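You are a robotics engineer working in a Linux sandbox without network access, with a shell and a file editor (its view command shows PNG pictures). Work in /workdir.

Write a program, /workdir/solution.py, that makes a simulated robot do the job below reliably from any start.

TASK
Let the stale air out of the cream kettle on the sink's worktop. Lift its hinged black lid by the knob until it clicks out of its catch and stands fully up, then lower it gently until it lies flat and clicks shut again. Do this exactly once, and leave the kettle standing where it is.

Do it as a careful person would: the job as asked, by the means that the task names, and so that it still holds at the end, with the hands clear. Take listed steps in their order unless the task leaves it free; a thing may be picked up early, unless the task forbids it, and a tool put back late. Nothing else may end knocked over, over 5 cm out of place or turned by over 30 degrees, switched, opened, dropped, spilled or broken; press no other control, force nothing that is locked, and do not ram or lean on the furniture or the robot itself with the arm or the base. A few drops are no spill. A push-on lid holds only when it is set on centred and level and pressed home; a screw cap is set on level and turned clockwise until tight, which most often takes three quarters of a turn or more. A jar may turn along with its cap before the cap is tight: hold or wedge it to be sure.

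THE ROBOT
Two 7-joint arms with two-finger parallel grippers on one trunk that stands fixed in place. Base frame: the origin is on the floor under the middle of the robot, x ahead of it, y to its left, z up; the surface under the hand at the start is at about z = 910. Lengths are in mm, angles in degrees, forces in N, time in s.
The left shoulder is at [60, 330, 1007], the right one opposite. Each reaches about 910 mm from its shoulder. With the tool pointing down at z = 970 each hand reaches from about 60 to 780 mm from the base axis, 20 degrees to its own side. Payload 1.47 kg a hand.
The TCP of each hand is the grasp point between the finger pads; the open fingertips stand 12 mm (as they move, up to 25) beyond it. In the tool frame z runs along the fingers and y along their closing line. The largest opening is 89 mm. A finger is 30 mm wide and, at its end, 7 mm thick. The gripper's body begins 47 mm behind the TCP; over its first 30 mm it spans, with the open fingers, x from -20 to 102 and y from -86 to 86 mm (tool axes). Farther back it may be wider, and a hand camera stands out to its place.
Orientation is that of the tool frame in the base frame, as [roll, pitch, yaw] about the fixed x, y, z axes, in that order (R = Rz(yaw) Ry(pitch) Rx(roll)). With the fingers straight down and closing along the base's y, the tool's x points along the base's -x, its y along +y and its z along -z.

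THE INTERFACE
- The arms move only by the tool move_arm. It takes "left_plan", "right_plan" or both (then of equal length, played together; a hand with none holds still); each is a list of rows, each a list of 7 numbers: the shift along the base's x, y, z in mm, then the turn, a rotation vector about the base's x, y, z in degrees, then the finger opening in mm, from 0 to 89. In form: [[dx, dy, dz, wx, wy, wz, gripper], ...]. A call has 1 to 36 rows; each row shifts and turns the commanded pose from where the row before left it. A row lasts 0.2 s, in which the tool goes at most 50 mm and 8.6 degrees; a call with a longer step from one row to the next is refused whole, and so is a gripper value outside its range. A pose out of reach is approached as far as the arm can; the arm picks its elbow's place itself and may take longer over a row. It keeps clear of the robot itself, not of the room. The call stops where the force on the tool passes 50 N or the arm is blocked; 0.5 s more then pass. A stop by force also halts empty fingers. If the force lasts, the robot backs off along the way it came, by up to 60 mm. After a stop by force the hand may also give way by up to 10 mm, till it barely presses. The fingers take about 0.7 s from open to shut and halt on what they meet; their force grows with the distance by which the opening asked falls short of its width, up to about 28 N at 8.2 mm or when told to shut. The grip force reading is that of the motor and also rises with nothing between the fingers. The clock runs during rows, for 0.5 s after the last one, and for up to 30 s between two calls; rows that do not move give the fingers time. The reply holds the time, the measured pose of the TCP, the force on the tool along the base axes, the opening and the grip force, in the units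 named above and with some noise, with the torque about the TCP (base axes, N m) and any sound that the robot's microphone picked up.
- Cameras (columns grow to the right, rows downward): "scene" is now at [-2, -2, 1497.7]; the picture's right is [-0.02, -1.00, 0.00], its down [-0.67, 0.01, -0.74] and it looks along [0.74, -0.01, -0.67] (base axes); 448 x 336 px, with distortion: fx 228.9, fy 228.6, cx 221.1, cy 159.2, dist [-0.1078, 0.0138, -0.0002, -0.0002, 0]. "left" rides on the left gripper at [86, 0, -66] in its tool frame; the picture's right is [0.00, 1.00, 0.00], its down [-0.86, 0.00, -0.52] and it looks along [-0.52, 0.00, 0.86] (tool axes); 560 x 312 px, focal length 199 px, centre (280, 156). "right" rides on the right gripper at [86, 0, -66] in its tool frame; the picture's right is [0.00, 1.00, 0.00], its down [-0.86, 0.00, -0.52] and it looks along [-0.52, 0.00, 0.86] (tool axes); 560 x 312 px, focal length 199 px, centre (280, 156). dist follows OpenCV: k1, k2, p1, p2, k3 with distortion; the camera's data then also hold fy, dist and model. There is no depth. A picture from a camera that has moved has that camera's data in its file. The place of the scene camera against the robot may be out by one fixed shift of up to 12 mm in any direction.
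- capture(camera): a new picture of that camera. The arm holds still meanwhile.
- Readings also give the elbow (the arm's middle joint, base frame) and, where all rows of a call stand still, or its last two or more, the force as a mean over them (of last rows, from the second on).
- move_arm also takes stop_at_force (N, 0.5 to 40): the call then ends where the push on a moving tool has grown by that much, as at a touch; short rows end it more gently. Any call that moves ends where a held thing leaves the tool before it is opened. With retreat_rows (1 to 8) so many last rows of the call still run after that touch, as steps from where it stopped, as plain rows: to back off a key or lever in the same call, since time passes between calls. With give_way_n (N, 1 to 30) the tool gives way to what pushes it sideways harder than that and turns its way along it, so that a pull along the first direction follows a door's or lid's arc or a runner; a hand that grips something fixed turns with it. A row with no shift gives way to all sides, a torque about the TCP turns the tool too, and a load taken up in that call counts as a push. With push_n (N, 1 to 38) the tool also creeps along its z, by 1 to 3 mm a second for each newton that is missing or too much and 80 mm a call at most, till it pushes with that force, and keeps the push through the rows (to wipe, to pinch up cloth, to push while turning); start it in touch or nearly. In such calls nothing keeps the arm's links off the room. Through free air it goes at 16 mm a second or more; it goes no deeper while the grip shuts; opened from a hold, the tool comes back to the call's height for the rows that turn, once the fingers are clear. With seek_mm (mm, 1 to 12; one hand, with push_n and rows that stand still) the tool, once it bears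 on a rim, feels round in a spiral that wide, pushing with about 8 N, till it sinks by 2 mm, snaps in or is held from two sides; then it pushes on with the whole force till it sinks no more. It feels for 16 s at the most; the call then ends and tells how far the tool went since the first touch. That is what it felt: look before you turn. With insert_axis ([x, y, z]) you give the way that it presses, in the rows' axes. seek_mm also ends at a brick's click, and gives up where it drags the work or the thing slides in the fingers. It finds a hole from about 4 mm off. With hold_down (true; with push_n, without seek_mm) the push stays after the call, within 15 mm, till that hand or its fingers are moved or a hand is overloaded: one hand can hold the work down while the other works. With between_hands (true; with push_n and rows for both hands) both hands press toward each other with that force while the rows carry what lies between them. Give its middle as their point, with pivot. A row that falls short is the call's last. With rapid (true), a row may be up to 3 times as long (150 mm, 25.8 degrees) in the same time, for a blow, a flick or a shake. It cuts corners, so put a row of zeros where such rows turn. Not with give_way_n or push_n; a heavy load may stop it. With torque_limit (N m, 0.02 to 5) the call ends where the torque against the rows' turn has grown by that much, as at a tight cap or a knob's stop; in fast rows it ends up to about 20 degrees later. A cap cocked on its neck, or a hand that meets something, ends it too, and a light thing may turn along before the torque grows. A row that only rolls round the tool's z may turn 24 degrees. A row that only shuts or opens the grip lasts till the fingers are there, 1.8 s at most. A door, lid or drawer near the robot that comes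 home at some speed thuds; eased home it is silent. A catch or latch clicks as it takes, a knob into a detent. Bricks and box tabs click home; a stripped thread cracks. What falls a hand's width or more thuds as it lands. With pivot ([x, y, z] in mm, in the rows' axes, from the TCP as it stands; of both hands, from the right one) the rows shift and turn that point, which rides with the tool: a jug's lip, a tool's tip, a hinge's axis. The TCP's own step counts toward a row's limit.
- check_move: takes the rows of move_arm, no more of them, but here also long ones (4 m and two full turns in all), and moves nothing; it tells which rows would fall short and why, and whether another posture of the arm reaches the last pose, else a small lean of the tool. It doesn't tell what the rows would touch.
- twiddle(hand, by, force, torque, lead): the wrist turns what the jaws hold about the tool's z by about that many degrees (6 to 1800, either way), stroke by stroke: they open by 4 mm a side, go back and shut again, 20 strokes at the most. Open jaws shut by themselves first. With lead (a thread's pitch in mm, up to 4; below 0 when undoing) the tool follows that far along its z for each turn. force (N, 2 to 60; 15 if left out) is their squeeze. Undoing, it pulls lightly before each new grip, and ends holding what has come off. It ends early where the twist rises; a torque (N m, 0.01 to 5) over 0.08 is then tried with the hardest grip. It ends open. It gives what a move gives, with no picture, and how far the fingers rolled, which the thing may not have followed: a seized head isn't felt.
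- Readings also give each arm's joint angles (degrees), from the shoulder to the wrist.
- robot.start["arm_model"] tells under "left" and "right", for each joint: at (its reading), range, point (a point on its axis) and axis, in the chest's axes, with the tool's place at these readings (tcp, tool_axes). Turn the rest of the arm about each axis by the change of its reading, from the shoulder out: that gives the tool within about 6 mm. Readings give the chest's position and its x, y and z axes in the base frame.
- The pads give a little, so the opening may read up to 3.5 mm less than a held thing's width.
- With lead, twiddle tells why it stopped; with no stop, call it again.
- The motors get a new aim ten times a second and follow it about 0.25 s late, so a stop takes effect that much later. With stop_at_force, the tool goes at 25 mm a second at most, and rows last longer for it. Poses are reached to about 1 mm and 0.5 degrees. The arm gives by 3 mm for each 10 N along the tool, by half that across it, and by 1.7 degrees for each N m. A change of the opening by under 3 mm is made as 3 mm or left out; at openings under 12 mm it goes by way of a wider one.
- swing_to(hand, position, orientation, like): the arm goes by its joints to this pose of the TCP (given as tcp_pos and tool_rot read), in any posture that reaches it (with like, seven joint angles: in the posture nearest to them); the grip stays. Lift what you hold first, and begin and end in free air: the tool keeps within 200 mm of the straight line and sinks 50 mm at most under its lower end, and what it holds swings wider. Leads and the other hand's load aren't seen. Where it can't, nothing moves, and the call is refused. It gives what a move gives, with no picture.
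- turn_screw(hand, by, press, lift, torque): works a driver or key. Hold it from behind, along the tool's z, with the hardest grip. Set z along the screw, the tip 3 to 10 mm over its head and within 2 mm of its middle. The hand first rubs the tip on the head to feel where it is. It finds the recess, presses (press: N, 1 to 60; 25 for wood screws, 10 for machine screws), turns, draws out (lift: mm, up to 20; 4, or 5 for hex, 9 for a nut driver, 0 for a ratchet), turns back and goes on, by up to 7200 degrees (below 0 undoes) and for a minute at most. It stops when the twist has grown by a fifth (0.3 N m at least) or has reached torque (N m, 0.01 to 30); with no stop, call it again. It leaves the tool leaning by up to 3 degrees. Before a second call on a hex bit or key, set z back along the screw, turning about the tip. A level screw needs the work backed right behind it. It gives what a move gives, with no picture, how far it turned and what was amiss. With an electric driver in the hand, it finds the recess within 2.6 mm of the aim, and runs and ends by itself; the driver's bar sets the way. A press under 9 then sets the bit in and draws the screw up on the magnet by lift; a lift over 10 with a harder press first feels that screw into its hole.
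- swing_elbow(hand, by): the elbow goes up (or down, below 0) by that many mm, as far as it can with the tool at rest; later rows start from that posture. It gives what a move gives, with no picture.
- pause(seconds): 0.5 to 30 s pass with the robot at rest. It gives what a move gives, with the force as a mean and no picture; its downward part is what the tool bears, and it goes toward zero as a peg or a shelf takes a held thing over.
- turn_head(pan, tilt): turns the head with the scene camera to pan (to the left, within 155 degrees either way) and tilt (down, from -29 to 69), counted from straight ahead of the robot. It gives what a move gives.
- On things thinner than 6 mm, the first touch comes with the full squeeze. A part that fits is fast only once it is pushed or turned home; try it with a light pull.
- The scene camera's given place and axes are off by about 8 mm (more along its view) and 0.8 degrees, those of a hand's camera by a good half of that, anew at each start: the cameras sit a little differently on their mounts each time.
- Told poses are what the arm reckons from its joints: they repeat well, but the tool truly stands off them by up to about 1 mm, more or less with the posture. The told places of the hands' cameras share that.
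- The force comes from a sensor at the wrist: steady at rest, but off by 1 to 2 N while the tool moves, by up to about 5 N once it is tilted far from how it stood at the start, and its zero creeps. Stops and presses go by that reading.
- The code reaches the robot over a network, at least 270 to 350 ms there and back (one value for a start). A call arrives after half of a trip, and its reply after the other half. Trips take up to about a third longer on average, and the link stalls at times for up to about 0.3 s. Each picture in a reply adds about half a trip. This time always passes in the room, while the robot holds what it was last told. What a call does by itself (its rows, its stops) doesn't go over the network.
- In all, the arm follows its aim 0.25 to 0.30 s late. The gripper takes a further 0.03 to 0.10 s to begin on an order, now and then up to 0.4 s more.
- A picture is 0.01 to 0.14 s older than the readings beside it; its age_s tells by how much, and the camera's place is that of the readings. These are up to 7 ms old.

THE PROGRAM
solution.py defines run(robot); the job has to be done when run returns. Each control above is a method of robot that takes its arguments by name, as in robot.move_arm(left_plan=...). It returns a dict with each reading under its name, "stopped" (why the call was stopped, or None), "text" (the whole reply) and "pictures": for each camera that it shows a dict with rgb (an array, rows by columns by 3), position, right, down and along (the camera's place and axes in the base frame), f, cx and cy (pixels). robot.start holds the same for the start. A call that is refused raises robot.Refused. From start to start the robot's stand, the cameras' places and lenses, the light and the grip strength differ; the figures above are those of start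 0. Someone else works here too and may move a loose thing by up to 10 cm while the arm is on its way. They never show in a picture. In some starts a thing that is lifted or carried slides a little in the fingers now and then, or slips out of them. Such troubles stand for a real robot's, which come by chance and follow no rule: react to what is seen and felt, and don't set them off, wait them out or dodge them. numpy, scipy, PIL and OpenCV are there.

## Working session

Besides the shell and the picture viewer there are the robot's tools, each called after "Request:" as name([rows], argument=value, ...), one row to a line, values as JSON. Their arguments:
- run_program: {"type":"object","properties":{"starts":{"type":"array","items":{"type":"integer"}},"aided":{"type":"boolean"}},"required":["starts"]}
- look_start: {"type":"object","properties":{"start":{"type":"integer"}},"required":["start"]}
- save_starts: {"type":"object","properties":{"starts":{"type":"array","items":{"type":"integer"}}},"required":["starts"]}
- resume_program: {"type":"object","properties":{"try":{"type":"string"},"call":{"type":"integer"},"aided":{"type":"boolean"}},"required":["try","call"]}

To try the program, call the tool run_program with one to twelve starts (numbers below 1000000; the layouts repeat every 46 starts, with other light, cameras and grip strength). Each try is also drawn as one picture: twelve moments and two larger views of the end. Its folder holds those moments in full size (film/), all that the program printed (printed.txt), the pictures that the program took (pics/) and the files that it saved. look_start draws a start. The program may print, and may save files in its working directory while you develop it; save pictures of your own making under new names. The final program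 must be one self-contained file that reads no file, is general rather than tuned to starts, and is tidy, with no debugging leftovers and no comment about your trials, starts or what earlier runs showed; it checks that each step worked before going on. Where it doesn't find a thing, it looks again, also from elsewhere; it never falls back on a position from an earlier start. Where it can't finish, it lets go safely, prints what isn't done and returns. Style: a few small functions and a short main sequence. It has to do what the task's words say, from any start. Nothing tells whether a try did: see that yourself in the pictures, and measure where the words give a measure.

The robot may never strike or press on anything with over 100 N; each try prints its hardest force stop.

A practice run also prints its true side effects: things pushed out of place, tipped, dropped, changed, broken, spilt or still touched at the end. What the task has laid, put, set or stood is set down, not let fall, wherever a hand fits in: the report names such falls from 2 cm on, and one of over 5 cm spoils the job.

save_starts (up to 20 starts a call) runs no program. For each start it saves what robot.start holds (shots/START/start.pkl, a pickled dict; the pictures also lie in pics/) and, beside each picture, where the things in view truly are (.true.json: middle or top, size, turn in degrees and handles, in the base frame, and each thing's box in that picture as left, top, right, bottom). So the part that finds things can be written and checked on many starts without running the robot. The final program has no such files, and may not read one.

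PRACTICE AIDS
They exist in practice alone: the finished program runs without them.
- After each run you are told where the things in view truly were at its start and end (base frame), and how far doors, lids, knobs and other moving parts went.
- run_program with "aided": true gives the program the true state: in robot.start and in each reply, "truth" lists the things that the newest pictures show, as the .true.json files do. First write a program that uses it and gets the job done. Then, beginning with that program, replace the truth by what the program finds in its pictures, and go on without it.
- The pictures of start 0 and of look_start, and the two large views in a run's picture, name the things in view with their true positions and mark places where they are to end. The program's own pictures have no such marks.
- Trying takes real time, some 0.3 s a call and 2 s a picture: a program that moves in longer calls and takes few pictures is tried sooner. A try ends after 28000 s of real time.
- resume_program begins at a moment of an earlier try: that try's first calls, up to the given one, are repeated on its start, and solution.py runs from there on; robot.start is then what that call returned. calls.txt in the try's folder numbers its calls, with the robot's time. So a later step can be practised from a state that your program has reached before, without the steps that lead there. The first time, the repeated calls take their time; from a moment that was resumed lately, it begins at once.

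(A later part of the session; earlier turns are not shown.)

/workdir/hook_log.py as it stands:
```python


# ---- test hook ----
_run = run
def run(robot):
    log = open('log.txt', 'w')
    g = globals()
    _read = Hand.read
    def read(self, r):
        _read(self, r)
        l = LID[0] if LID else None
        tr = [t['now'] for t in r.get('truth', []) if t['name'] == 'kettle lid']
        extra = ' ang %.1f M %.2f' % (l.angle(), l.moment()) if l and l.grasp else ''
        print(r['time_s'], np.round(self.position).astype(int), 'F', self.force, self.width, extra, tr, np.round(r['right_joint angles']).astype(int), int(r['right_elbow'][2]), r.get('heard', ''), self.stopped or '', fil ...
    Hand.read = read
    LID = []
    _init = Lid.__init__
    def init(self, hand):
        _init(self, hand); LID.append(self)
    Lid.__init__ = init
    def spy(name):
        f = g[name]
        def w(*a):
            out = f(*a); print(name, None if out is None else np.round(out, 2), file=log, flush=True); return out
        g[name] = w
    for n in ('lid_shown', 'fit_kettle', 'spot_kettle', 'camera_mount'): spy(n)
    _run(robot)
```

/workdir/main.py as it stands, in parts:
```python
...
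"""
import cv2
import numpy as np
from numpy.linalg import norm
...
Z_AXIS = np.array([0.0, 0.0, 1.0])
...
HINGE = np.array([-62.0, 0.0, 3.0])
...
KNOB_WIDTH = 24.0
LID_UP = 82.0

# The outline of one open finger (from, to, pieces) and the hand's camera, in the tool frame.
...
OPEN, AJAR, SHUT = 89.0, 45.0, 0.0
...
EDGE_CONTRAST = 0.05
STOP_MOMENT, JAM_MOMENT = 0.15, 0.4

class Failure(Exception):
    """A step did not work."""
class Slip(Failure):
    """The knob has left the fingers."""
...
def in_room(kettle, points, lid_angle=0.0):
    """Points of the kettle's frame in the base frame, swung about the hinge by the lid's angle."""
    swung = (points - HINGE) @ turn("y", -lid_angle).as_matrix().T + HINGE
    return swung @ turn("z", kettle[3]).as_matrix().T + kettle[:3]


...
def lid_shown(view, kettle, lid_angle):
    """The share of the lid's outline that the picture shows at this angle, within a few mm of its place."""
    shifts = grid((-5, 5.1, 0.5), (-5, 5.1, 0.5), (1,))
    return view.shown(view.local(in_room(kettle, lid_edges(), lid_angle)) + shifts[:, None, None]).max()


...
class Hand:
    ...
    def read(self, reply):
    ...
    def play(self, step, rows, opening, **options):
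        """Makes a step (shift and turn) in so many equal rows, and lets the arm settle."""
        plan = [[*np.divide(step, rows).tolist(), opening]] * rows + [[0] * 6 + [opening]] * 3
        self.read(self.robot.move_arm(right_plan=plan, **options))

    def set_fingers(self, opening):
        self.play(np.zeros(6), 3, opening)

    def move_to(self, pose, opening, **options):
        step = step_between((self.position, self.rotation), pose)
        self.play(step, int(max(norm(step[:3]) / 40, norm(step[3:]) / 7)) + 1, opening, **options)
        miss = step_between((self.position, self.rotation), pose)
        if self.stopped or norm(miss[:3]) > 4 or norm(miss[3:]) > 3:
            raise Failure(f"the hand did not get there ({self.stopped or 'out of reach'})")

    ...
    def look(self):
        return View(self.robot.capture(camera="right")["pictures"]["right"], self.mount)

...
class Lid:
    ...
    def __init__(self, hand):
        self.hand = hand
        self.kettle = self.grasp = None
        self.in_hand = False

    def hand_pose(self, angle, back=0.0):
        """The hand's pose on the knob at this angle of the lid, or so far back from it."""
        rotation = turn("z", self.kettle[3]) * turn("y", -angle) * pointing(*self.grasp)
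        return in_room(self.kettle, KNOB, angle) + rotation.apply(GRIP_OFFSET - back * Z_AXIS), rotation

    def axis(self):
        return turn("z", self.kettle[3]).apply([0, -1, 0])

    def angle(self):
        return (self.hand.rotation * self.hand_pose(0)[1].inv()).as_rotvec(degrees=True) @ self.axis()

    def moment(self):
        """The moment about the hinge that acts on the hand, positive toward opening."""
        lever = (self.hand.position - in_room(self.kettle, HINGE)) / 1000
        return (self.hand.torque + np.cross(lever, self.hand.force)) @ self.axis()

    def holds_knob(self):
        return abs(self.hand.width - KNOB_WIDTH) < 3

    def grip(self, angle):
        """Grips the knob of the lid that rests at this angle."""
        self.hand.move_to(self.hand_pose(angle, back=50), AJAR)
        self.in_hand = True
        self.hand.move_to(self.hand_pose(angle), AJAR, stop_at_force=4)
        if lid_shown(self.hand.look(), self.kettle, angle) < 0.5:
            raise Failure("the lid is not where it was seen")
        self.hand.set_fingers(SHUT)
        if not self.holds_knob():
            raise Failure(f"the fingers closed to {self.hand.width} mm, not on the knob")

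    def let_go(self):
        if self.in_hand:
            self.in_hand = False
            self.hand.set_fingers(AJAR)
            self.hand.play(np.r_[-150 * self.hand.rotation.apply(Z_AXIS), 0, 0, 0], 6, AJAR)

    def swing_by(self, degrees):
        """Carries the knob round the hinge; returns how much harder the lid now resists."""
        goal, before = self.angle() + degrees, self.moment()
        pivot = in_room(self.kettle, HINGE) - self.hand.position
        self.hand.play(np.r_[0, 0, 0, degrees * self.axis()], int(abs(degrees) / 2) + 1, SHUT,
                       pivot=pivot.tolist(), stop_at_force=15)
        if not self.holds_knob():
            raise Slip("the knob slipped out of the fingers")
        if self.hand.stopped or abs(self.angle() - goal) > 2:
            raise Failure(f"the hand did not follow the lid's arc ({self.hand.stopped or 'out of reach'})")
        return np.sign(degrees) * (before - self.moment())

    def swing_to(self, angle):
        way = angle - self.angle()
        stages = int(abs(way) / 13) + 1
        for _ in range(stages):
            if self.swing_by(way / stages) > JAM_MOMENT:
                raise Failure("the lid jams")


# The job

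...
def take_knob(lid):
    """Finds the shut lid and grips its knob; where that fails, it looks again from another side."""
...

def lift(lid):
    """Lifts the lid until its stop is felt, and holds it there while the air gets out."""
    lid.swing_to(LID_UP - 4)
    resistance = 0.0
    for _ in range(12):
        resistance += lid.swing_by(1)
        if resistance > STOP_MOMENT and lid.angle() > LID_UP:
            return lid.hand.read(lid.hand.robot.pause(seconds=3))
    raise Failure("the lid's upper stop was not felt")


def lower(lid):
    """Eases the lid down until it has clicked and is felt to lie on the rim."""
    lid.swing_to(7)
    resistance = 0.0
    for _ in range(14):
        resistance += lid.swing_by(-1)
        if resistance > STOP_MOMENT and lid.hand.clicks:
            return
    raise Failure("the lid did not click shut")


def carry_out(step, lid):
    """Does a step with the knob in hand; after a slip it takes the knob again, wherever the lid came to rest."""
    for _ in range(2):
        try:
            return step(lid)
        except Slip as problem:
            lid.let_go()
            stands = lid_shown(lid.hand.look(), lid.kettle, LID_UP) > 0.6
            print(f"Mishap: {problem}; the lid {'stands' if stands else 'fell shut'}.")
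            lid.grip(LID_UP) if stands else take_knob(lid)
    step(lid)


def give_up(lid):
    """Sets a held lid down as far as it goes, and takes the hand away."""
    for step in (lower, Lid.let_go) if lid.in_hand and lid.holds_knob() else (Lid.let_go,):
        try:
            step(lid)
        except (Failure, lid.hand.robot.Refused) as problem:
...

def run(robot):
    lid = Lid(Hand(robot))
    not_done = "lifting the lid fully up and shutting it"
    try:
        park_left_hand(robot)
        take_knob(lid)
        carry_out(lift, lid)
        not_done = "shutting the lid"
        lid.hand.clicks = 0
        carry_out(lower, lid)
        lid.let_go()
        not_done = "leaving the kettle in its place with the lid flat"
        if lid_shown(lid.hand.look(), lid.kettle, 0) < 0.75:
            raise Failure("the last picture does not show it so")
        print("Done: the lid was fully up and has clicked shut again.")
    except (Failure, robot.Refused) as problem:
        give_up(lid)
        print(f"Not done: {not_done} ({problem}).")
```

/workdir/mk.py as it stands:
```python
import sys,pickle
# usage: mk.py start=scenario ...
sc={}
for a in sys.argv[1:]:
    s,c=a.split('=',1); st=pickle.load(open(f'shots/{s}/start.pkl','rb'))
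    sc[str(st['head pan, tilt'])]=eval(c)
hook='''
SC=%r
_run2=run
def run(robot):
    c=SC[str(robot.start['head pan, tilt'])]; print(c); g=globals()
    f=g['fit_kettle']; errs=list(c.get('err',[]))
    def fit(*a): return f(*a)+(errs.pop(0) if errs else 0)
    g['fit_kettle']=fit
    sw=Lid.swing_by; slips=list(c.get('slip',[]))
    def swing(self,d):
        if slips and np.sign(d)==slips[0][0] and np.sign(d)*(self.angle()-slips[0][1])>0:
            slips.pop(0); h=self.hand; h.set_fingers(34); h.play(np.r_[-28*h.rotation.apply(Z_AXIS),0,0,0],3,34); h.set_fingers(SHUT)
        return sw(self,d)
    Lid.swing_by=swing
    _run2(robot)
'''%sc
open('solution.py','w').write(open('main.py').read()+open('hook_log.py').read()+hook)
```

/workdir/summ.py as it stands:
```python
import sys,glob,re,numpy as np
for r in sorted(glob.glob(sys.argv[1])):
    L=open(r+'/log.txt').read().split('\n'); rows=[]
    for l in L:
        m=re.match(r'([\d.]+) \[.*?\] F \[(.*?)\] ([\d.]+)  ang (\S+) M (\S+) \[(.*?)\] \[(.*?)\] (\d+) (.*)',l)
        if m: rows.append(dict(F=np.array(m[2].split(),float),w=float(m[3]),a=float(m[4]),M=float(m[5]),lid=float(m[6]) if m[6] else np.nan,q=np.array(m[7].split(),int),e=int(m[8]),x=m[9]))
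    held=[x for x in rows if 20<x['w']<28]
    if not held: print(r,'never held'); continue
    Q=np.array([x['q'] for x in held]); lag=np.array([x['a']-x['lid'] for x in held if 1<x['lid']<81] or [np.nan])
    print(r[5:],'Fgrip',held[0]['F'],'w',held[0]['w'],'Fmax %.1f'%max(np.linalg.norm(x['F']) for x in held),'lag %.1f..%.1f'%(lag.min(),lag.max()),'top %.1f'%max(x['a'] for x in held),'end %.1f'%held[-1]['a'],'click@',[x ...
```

```bash
cd /workdir && python3 summ.py 'runs/012_*'; f() { grep "ang " runs/$1/log.txt | sed -E 's/\[ *[0-9-]+ +[0-9-]+ +[0-9]+\] F//; s/\[[0-9 -]+\] [0-9]+//' ; }; echo 31; f 012_start31 | head -6; echo 33;  f 012_start33 | head -26; echo 30; f 012_start30 | sed -n '3,22p'
```

```text
012_start0 Fgrip [ 0.3 -1.  -0.2] w 23.8 Fmax 4.0 lag 0.0..0.6 top 82.8 end -0.2 click@ [0.6] |J1| 26 |J3| 56 |J5| 117 J6 30 |J7| 51 elb 1300 ['[ 598.72  -52.38 1121.88   90.44]', '0.86', '0.98']
012_start30 Fgrip [-0.1  0.5  0.1] w 23.6 Fmax 11.4 lag -0.3..1.7 top 84.4 end -1.1 click@ [-0.2] |J1| 73 |J3| 107 |J5| 33 J6 -11 |J7| 31 elb 1114 ['[ 649.4   -52.24 1124.88   90.36]', '0.89', '0.98']
012_start31 Fgrip [0.1 1.1 6.1] w 23.6 Fmax 6.2 lag 0.8..1.0 top 12.8 end 1.0 click@ [1.1] |J1| 114 |J3| 130 |J5| 31 J6 40 |J7| 3 elb 1244 ['[ 698.7    -2.41 1117.45   90.11]', '0.55']
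012_start32 Fgrip [-2.1 -4.   0. ] w 23.6 Fmax 4.5 lag 0.1..3.8 top 85.8 end 2.7 click@ [3.6] |J1| 115 |J3| 139 |J5| 130 J6 21 |J7| 58 elb 1249 ['[ 648.94   52.06 1123.22   89.76]', '0.89', '1.0']
012_start33 Fgrip [-0.5 -2.   0.2] w 24.0 Fmax 11.1 lag -0.4..6.9 top 89.4 end 0.7 click@ [1.2] |J1| 102 |J3| 122 |J5| 126 J6 24 |J7| 57 elb 1269 ['[ 644.76   -2.36 1124.7    90.59]', '0.86']
012_start34 Fgrip [0.1 1.3 0.7] w 23.7 Fmax 10.6 lag -0.8..5.4 top 88.7 end -0.7 click@ [0.5] |J1| 52 |J3| 100 |J5| 43 J6 -8 |J7| 32 elb 1081 ['[ 703.59   -2.44 1124.36   92.77]', '0.7', '0.98']
012_start35 Fgrip [1.4 3.9 1.8] w 23.7 Fmax 8.3 lag -2.3..6.1 top 89.5 end -1.1 click@ [-0.3] |J1| 109 |J3| 133 |J5| 134 J6 21 |J7| 61 elb 1239 ['[ 648.79   45.53 1122.61   88.09]', '0.77', '0.98']
31
20.6  [-0.1  1.   0.4] 44.9  ang -0.2 M -0.18 [-0.0]   
24.0  [-0.2  0.6  2.8] 45.1  ang 0.2 M -0.02 [-0.0]   
27.0  [0.1 1.1 6.1] 23.6  ang 0.0 M 0.25 [-0.0]   
29.8  [1.  3.  4.6] 23.6  ang 12.8 M -0.26 [12.0]   
31.8  [0.5 2.1 4.5] 23.6  ang 7.2 M -0.18 [6.4]   
33.5  [0.8 1.2 3.8] 23.6  ang 5.9 M -0.20 [4.9]   
33
21.4  [-0.5 -0.1  0.1] 44.8  ang -0.1 M 0.03 [-0.0]   
25.0  [-0.6  0.   0.2] 44.8  ang -0.1 M 0.01 [-0.0]   
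28.1  [-0.5 -2.   0.2] 24.0  ang -0.2 M 0.04 [-0.0]   
30.9  [-1.4 -3.4 -1.5] 24.0  ang 11.1 M -0.05 [11.3]   
33.6  [-1.8 -3.1 -1.9] 24.0  ang 22.3 M -0.06 [22.4]   
36.4  [-1.5 -3.3 -2.3] 24.0  ang 33.2 M -0.02 [33.3]   
39.1  [-2.2 -3.  -1.9] 24.0  ang 44.4 M -0.05 [44.4]   
41.9  [-1.9 -3.2 -3. ] 24.0  ang 55.1 M -0.04 [55.0]   
44.6  [-0.4 -1.9 -5.8] 24.0  ang 66.6 M -0.08 [66.4]   
47.5  [-0.2  0.7 -9.5] 24.0  ang 77.8 M -0.12 [78.0]   
49.3  [-0.4  0.6 -9.4] 24.0  ang 79.0 M -0.12 [79.4]   
51.0  [-0.4  0.5 -9.5] 24.0  ang 79.8 M -0.06 [80.1]   
52.8  [-0.3  0.9 -9.5] 24.0  ang 80.6 M -0.12 [81.0]   
54.5  [-0.5  0.1 -9.1] 24.0  ang 81.7 M -0.10 [81.9]   
56.4  [ -0.3   0.1 -10. ] 23.6  ang 82.4 M -0.20 [82.0]   
58.1  [ -0.4   0.6 -10.1] 23.6  ang 83.7 M -0.16 [82.0]   
59.9  [ -0.1   0.6 -10.5] 23.6  ang 84.6 M -0.21 [82.0]   
61.7  [ -0.8   1.9 -10.4] 23.6  ang 85.6 M -0.24 [82.0]   
63.5  [ -0.5   2.  -10.9] 23.6  ang 86.3 M -0.23 [82.0]   
65.2  [-0.4  1.5 -9.8] 23.6  ang 87.6 M -0.19 [82.0]   
66.9  [-0.6  1.8 -9.9] 23.6  ang 88.5 M -0.15 [82.0]   
68.6  [-0.5  1.9 -8.7] 23.6  ang 89.4 M -0.21 [82.0]   
71.3  [ -0.8   0.8 -10.9] 23.6  ang 78.2 M 0.03 [71.3]   
74.8  [ -0.7   0.3 -10.1] 23.6  ang 66.9 M 0.04 [61.8]   
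78.3  [-0.6 -0.2 -8.6] 23.6  ang 55.2 M -0.02 [50.9]   
81.9  [-0.5 -1.4 -6.8] 23.6  ang 43.5 M 0.00 [39.6]   
30
28.4  [-0.1  0.5  0.1] 23.6  ang -0.3 M -0.01 [-0.0]   
31.1  [-0.1 -2.1 -0.2] 23.6  ang 10.6 M -0.03 [10.9]   
33.8  [-1.4 -3.7 -1.6] 23.6  ang 21.9 M -0.04 [22.2]   
36.5  [-2.  -3.5 -2.1] 23.6  ang 32.9 M -0.04 [33.2]   
39.2  [-1.5 -3.2 -3. ] 23.6  ang 44.1 M -0.06 [44.3]   
42.0  [-0.8 -2.4 -3.8] 23.6  ang 55.3 M -0.09 [55.3]   
44.7  [-0.8 -2.7 -4. ] 23.6  ang 66.4 M -0.07 [66.5]   
47.4  [ 0.5 -1.5 -6. ] 23.6  ang 77.4 M -0.08 [77.5]   
49.1  [ 0.5 -1.5 -5.9] 23.6  ang 78.4 M -0.09 [78.3]   
50.8  [ 0.7 -0.5 -7.2] 23.6  ang 79.5 M -0.09 [79.4]   
52.6  [ 0.3 -0.9 -6.7] 23.6  ang 80.4 M -0.09 [80.4]   
54.3  [ 0.6 -0.8 -7. ] 23.6  ang 81.6 M -0.09 [81.5]   
56.1  [ 0.5 -0.8 -7.6] 23.6  ang 82.4 M -0.19 [82.0]   
57.9  [ 0.4 -0.3 -7.5] 23.6  ang 83.3 M -0.18 [82.0]   
59.6  [-0.2  1.9 -7.9] 23.6  ang 84.1 M -0.32 [82.0]   
63.5  [-0.7  1.6 -8.2] 23.6  ang 84.4 M -0.22 [82.0]   
67.3  [ -0.3   1.8 -11.3] 23.6  ang 72.2 M -0.09 [70.5]   
70.4  [ 0.2  1.1 -9.8] 23.6  ang 59.2 M -0.11 [58.1]   
73.3  [-0.1 -0.1 -8.8] 23.6  ang 46.5 M -0.03 [45.7]   
76.2  [ 0.6 -1.4 -6.5] 23.6  ang 33.4 M -0.06 [32.9]   
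```

```bash
cd /workdir && ls runs/012_start33/film runs/012_start35/film; cat runs/012_start33/calls.txt | sed -n '18,34p' | cut -c1-150
```

```text
runs/012_start33/film:
00_0s.png
01_8s.png
02_16s.png
03_28s.png
04_39s.png
05_51s.png
06_56s.png
07_67s.png
08_82s.png
09_94s.png
10_99s.png
11_110s.png

runs/012_start35/film:
00_0s.png
01_8s.png
02_16s.png
03_27s.png
04_39s.png
05_49s.png
06_56s.png
07_68s.png
08_80s.png
09_91s.png
10_97s.png
11_110s.png
18 41.9 s move_arm
19 44.6 s move_arm
20 47.5 s move_arm
21 49.3 s move_arm
22 51.0 s move_arm
23 52.8 s move_arm
24 54.5 s move_arm
25 56.4 s move_arm
26 58.1 s move_arm
27 59.9 s move_arm
28 61.7 s move_arm
29 63.5 s move_arm
30 65.2 s move_arm
31 66.9 s move_arm
32 68.6 s move_arm
33 71.3 s move_arm
34 74.8 s move_arm
```

View /workdir/runs/012_start33/film.png

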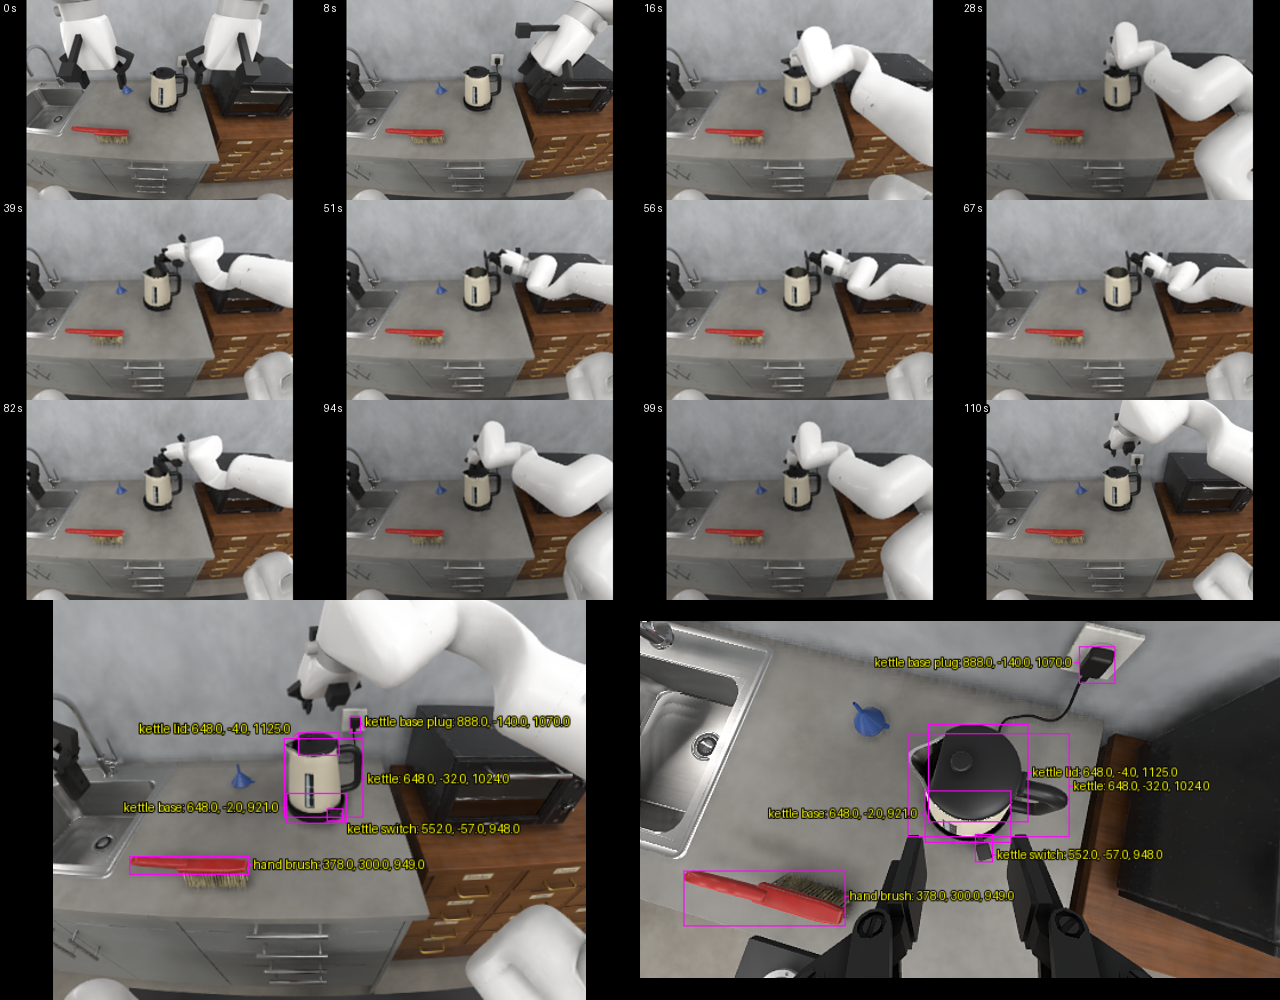

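```bash
cd /workdir && for r in runs/011_* runs/012_*; do echo -n "${r:5} "; grep -E "^[0-9]" $r/log.txt | sed -n '1,6p' | grep -oE "\[[ 0-9-]+\] [0-9]+ " | tr -s ' ' | tr '\n' ' '; echo; done; f() { grep "ang " runs/$1/log.txt | sed -E 's/\[ *[0-9-]+ +[0-9-]+ +[0-9]+\] F//; s/\[[0-9 -]+\] [0-9]+//' ; }; for s in 32 34 35; do echo $s; f 012_start$s | awk '{for(i=1;i<=NF;i++) if($i=="ang" && $(i+1)>77) print}'; done
```

```text
011_start25 [ 36 -14 3 71 1 123 -141] 1304  [ 16 -31 -1 95 29 105 -64] 1284  [-21 -53 38 120 28 52 3] 1216  [-32 -39 51 120 29 36 1] 1255  [-46 -22 65 103 19 47 3] 1286  [-59 -18 80 104 15 40 5] 1288  
011_start26 [ 39 -12 2 69 0 123 -139] 1305  [ 20 -30 -2 95 28 103 -62] 1287  [-19 -35 39 115 15 42 8] 1270  [-32 -24 54 113 9 30 13] 1288  [-43 6 76 94 -23 48 26] 1297  [-30 16 68 92 -36 46 34] 1282  
011_start27 [ 38 -11 3 68 1 123 -139] 1305  [ 20 -29 -1 94 28 103 -61] 1289  [-26 -24 53 104 0 41 24] 1287  [-63 -11 90 99 -11 32 29] 1295  [-106 -25 122 74 17 52 5] 1260  [-112 -31 125 73 23 48 3] 1242  
011_start28 [ 42 -6 1 64 0 123 -136] 1304  [ 26 -26 -1 92 27 100 -58] 1293  [-20 -23 55 102 -7 44 33] 1289  [-39 -10 76 101 -24 37 43] 1297  [-96 -22 121 78 8 51 16] 1269  [-102 -28 125 77 15 47 13] 1252  
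011_start29 [ 49 -16 -6 73 -2 123 -138] 1302  [ 26 -33 -7 96 25 104 -61] 1281  [-17 -38 43 114 12 45 17] 1261  [-39 -21 65 108 2 32 22] 1288  [-85 -16 109 88 8 47 11] 1284  [-96 -23 116 86 17 44 7] 1266  
012_start0 [ 56 -17 -11 74 -4 123 -136] 1302  [ 33 -34 -10 97 22 103 -58] 1279  [ -9 -45 33 122 13 46 12] 1245  [-18 -31 42 122 9 32 14] 1277  [-24 -12 50 103 0 45 14] 1300  [-25 -3 55 104 -10 40 20] 1301  
012_start30 [ 50 -20 -7 76 -3 124 -139] 1300  [ 25 -36 -8 98 25 106 -62] 1275  [-17 -32 38 114 11 41 11] 1277  [-26 -23 48 115 6 30 14] 1290  [-34 3 65 94 -17 47 22] 1298  [-26 13 61 92 -31 46 30] 1285  
012_start31 [ 38 -13 2 70 0 123 -140] 1304  [ 19 -30 -1 95 29 104 -63] 1286  [-28 -21 55 102 -1 41 23] 1291  [-64 -7 93 99 -19 33 34] 1297  [-106 -24 124 76 15 50 6] 1263  [-112 -30 127 74 22 47 3] 1244  
012_start32 [ 34 -2 11 59 1 123 -135] 1301  [ 19 -24 5 91 30 99 -58] 1295  [-27 -16 60 98 -11 43 33] 1296  [-39 -10 75 101 -24 36 44] 1297  [-96 -23 121 77 9 52 16] 1267  [-102 -29 124 76 16 48 13] 1250  
012_start33 [ 44 -14 -3 71 -1 123 -139] 1304  [ 24 -31 -4 96 26 103 -61] 1283  [-20 -33 47 110 8 44 19] 1272  [-38 -20 64 108 0 32 24] 1289  [-84 -15 109 88 6 48 12] 1286  [-94 -22 115 87 15 44 7] 1269  
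012_start34 [ 38 -12 2 70 0 123 -140] 1304  [ 19 -30 -1 94 29 104 -62] 1287  [-18 -7 48 96 -19 41 31] 1302  [-18 -1 51 100 -32 35 42] 1299  [ -8 25 54 72 -38 57 30] 1260  [ -4 30 51 70 -43 54 32] 1244  
012_start35 [ 38 -7 5 64 1 123 -137] 1304  [ 21 -27 1 93 28 100 -59] 1291  [-25 -24 56 102 -3 43 29] 1286  [-45 -16 78 102 -12 35 37] 1291  [-93 -23 117 78 10 52 17] 1266  [-100 -29 121 76 16 48 13] 1249  
32
45.6  [ 2.5 -2.   1.3] 23.6  ang 78.0 M -0.03 [74.6]   
47.3  [ 2.7 -1.3  1.2] 23.6  ang 78.9 M -0.09 [75.5]   
48.9  [ 2.5 -1.8  0.6] 23.6  ang 79.8 M 0.01 [76.3]   
50.6  [ 2.5 -1.1  0.8] 23.6  ang 80.8 M -0.01 [77.3]   
52.3  [ 2.2 -1.2  1.6] 23.6  ang 81.8 M -0.07 [78.4]   
53.9  [ 2.1 -1.2  1.2] 23.6  ang 82.7 M -0.09 [79.2]   
55.6  [ 2.8 -0.8  0.9] 23.6  ang 83.8 M -0.08 [80.3]   
57.3  [ 1.  -1.6  2.5] 23.6  ang 84.8 M -0.01 [81.4]   
59.0  [ 0.5 -1.3  3.2] 23.6  ang 85.7 M -0.18 [82.0]   
62.8  [ 0.6 -1.4  2.8] 23.6  ang 85.8 M -0.10 [82.0]   
34
44.2  [ 2.9  1.4 -5.3] 23.7  ang 77.5 M -0.18 [77.3]   
46.0  [ 3.1  0.7 -6. ] 23.7  ang 78.5 M -0.11 [77.8]   
47.6  [ 4.   0.4 -5.9] 23.7  ang 79.1 M -0.17 [78.1]   
49.3  [ 3.8  1.3 -8. ] 23.7  ang 80.2 M -0.10 [78.9]   
50.9  [ 4.2  1.  -6.7] 23.7  ang 81.3 M -0.16 [79.8]   
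52.6  [ 3.9  1.  -6.8] 23.7  ang 82.2 M -0.11 [80.6]   
54.3  [ 4.4  1.2 -7.3] 23.7  ang 83.2 M -0.12 [81.5]   
55.9  [ 4.3  2.2 -7.8] 23.7  ang 84.2 M -0.15 [82.0]   
57.6  [ 3.8  5.1 -8. ] 23.7  ang 85.3 M -0.22 [82.0]   
59.2  [ 3.8  4.8 -6.3] 23.7  ang 86.5 M -0.31 [82.0]   
60.9  [ 4.4  5.4 -5.3] 23.7  ang 87.2 M -0.30 [82.0]   
62.6  [ 3.9  4.9 -5.3] 23.7  ang 88.5 M -0.39 [82.0]   
66.4  [ 4.   5.6 -5.6] 23.7  ang 88.7 M -0.13 [82.0]   
69.1  [ 3.3  4.7 -6.5] 23.7  ang 77.1 M -0.11 [71.7]   
35
44.2  [ 2.4  3.3 -6. ] 23.7  ang 77.8 M -0.71 [80.1]   
45.9  [ 2.4  3.1 -5.8] 23.7  ang 78.7 M -0.75 [81.1]   
47.5  [ 2.7  2.7 -5.6] 23.7  ang 79.6 M -0.72 [82.0]   
49.3  [ 2.6  3.1 -6.6] 23.7  ang 80.6 M -0.80 [82.0]   
50.9  [ 3.3  3.3 -6.5] 23.7  ang 81.4 M -0.73 [82.0]   
52.6  [ 3.   4.7 -6.2] 23.7  ang 82.4 M -0.82 [82.0]   
54.2  [ 2.   4.9 -6.1] 23.7  ang 83.4 M -0.80 [82.0]   
55.9  [ 2.5  4.9 -5.2] 23.7  ang 84.4 M -0.85 [82.0]   
57.5  [ 2.5  5.1 -5.3] 23.7  ang 85.6 M -0.84 [82.0]   
59.2  [ 2.3  4.7 -4.5] 23.7  ang 86.5 M -0.85 [82.0]   
60.9  [ 2.1  4.7 -3.4] 23.7  ang 87.7 M -0.80 [82.0]   
62.5  [ 2.6  5.2 -2.2] 23.7  ang 88.8 M -0.84 [82.0]   
64.2  [ 2.8  4.7 -1.5] 23.7  ang 89.5 M -0.87 [82.0]   
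68.1  [ 2.7  4.9 -1.4] 23.7  ang 89.5 M -0.90 [82.0]   
70.7  [ 1.7  5.6 -4.5] 23.7  ang 78.7 M -0.66 [72.6]   
```

```bash
cd /workdir && f() { grep "ang " runs/$1/log.txt | sed -E 's/\[ *[0-9-]+ +[0-9-]+ +[0-9]+\] F//; s/\[[0-9 -]+\] [0-9]+//' ; }; f 012_start35 | awk '{for(i=1;i<=NF;i++) if($i=="ang" && $(i+1)<79) print}'; head -8 runs/012_start35/log.txt; python3 - <<'EOF'
from PIL import Image
ims=[Image.open(f'/workdir/runs/012_start35/film/{n}.png') for n in ('05_49s','07_68s')]
print(ims[0].size)
w,h=ims[0].size
M=Image.new('RGB',(1400,600))
for i,im in enumerate(ims):
    M.paste(im.crop((int(w*.36),int(h*.2),int(w*.36)+int(w*.35),int(h*.2)+int(w*.3))).resize((700,600),Image.LANCZOS),(700*i,0))
M.save('/workdir/pics/a.png')
EOF
```

```text
20.6  [1.2 1.3 1.2] 44.4  ang 0.0 M -0.21 [-0.0]   
24.1  [0.9 1.  1.2] 44.4  ang -0.1 M -0.12 [-0.0]   
27.1  [1.4 3.9 1.8] 23.7  ang 0.0 M -0.16 [0.4]   
29.9  [1.3 4.3 1.2] 23.7  ang 13.0 M -0.22 [13.4]   
32.8  [2.4 4.8 1.6] 23.7  ang 26.4 M -0.36 [27.0]   
35.6  [0.1 4.2 0.6] 23.7  ang 39.3 M -0.49 [40.7]   
38.5  [ 2.4  2.4 -1.5] 23.7  ang 52.0 M -0.66 [54.2]   
41.4  [ 2.9  2.3 -4. ] 23.7  ang 65.0 M -0.69 [67.1]   
44.2  [ 2.4  3.3 -6. ] 23.7  ang 77.8 M -0.71 [80.1]   
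45.9  [ 2.4  3.1 -5.8] 23.7  ang 78.7 M -0.75 [81.1]   
70.7  [ 1.7  5.6 -4.5] 23.7  ang 78.7 M -0.66 [72.6]   
73.4  [ 1.4  3.6 -6.2] 23.7  ang 66.8 M -0.61 [62.6]   
76.8  [ 2.   2.2 -6.4] 23.7  ang 54.9 M -0.57 [52.1]   
79.5  [ 1.3  0.9 -5. ] 23.7  ang 42.9 M -0.53 [41.9]   
82.2  [ 1.   0.3 -4.5] 23.7  ang 31.3 M -0.45 [31.3]   
84.8  [ 0.4  0.3 -2. ] 23.7  ang 19.4 M -0.33 [19.8]   
87.5  [1.  1.1 0.1] 23.7  ang 7.6 M -0.18 [8.2]   
89.1  [0.6 0.6 1. ] 23.7  ang 6.6 M -0.18 [7.2]   
90.8  [0.6 0.5 0.6] 23.7  ang 5.6 M -0.19 [6.2]   
92.5  [0.5 0.8 0.4] 23.7  ang 4.6 M -0.27 [5.1]   
94.1  [1.  0.6 0.6] 23.7  ang 3.3 M -0.23 [4.0]   
95.8  [0.9 1.5 0.7] 23.7  ang 2.9 M -0.26 [3.5]   
97.5  [0.6 1.5 0.6] 23.7  ang 1.8 M -0.28 [2.4]   
99.1  [0.7 1.9 0.5] 23.7  ang 0.8 M -0.26 [1.4]   
100.8  [0.7 1.8 0.9] 23.7  ang -0.3 M -0.28 [0.4]  click 
102.5  [1.3 0.7 3.6] 23.7  ang -1.1 M 0.25 [-0.0]   
106.5  [1.  1.4 1.2] 44.8  ang -1.1 M -0.16 [-0.0]   
109.2  [1.2 1.3 0.9] 44.8  ang -1.1 M -0.34 [-0.0]   
0.0 [ 305  -95 1308] F [0. 0. 0.] 88.8  [-0.0] [  38   -7    5   64    1  123 -137] 1304  
6.4 [ 306  -95 1308] F [0.5 1.  1.5] 88.8  [-0.0] [ 21 -27   1  93  28 100 -59] 1291  
spot_kettle [ 660.   40. 1122.]
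12.6 [ 505   13 1271] F [1.8 1.6 1.2] 88.8  [-0.0] [-25 -24  56 102  -3  43  29] 1286  
camera_mount [ 1.88 -0.24 -2.14]
spot_kettle [ 642.   52. 1122.]
15.5 [ 556   38 1216] F [1.2 1.7 1.8] 88.8  [-0.0] [-45 -16  78 102 -12  35  37] 1291  
fit_kettle [ 648.79   45.53 1122.61   88.09]
(640, 400)
```

View /workdir/pics/a.png

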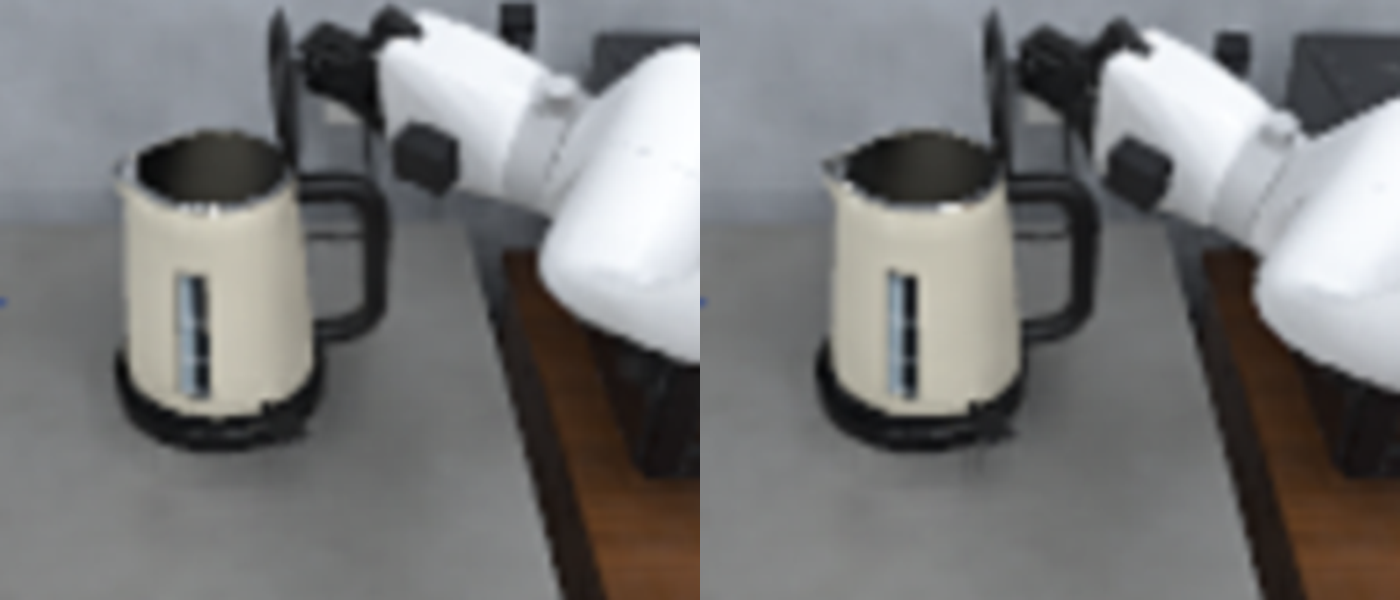

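```bash
cd /workdir && python3 - <<'EOF'
s=open('main.py').read()
i=s.index("    def grip(self, angle):"); j=s.index("# The job")
s=s[:i]+'''    def grip(self, angle):
        """Grips the knob of the lid that rests at this angle."""
        self.hand.move_to(self.hand_pose(angle, back=50), AJAR)
        self.at_knob, self.idle_moment = True, self.moment()
        self.hand.move_to(self.hand_pose(angle), AJAR, stop_at_force=4)
        if lid_shown(self.hand.look(), self.kettle, angle) < 0.5:
            raise Failure("the lid is not where it was seen")
        self.hand.set_fingers(SHUT)
        if not self.holds_knob():
            raise Failure(f"the fingers closed to {self.hand.width} mm, not on the knob")

    def let_go(self):
        if self.at_knob:
            self.at_knob = False
            self.hand.set_fingers(AJAR)
            self.hand.play(np.r_[-150 * self.hand.rotation.apply(Z_AXIS), 0, 0, 0], 6, AJAR)

    def swing_by(self, degrees):
        """Carries the knob round the hinge."""
        goal = self.angle() + degrees
        pivot = in_room(self.kettle, HINGE) - self.hand.position
        self.hand.play(np.r_[0, 0, 0, degrees * self.axis()], int(abs(degrees) / 2) + 1, SHUT,
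                       pivot=pivot.tolist(), stop_at_force=15)
        if not self.holds_knob():
            raise Slip("the knob slipped out of the fingers")
        if self.hand.stopped or abs(self.angle() - goal) > 2:
            raise Failure(f"the hand did not follow the lid's arc ({self.hand.stopped or 'out of reach'})")

    def swing_to(self, angle):
        way = angle - self.angle()
        stages = int(abs(way) / 20) + 1
        for _ in range(stages):
            self.swing_by(way / stages)


'''+s[j:]
s=s.replace('''        self.in_hand = False

''','''        self.at_knob = False
        self.idle_moment = 0.0

''')
s=s.replace('''        return abs(self.hand.width - KNOB_WIDTH) < 3''','''        return self.at_knob and abs(self.hand.width - KNOB_WIDTH) < 3''')
s=s.replace("STOP_MOMENT, JAM_MOMENT = 0.15, 0.4","STOP_MOMENT, CATCH_MOMENT, FIRM_MOMENT = 0.15, 0.5, 0.9")
i=s.index("def lift(lid):"); j=s.index("def run(robot):")
s=s[:i]+'''def lift(lid):
    """Lifts the lid out of its catch and up against its stop, and holds it there while the air gets out."""
    if lid.angle() < NEARLY_SHUT:
        lid.swing_to(NEARLY_SHUT)
        if lid.idle_moment - lid.moment() > CATCH_MOMENT:
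            raise Failure("the catch does not give")
    lid.swing_to(LID_UP - 5)
    free = lid.moment()
    for _ in range(10):
        lid.swing_by(1)
        if lid.angle() > LID_UP and free - lid.moment() > STOP_MOMENT:
            break
    lid.hand.wait(3)
    if lid.angle() < LID_UP or not lid.holds_knob():
        raise Failure("the lid did not come fully up")


def lower(lid):
    """Eases the lid down until it has clicked and is felt to lie on the rim."""
    lid.swing_to(min(lid.angle(), NEARLY_SHUT))
    free = lid.moment()
    for _ in range(14):
        lid.swing_by(-1)
        if lid.moment() - free > (STOP_MOMENT if lid.hand.clicks else FIRM_MOMENT):
            break
    if not lid.hand.clicks:
        raise Failure("the catch did not click")


def carry_out(step, lid):
    """Does a step with the knob in hand; after a slip it takes the knob again, wherever the lid came to rest."""
    for _ in range(2):
        try:
            return step(lid)
        except Slip as problem:
            lid.let_go()
            if lid_shown(lid.hand.look(), lid.kettle, LID_UP) > 0.6:
                print(f"Mishap: {problem}; the lid stands.")
                lid.grip(LID_UP)
            else:
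                print(f"Mishap: {problem} and the lid fell.")
                take_knob(lid)
    step(lid)


def give_up(lid):
    """Sets a held lid down as far as it goes, and takes the hand away."""
    with suppress(Failure, lid.hand.robot.Refused):
        if lid.holds_knob() and lid.angle() > 2:
            lower(lid)
    lid.let_go()


'''+s[j:]
s=s.replace('import cv2\n','from contextlib import suppress\n\nimport cv2\n')
s=s.replace("LID_UP = 82.0\n","LID_UP, NEARLY_SHUT = 82.0, 7.0\n")
s=s.replace('''    def move_to(self, pose, opening''','''    def wait(self, seconds):
        self.read(self.robot.pause(seconds=seconds))

    def move_to(self, pose, opening''')
open('main.py','w').write(s)
EOF
python3 mk.py "36=dict(slip=[(1,30)])" "1=dict(slip=[(-1,100)])" "2=dict(slip=[(-1,50)])" "3=dict(slip=[(1,79.5)])" "4=dict(err=[[0,14,0,0]])" "5=dict(err=[[30,-30,0,0]])" "6=dict(err=[[0,0,-4,0]])" "7=dict(err=[[-14,0,0,0]])"; python3 -c "import solution"
```

```text
(no output)
```

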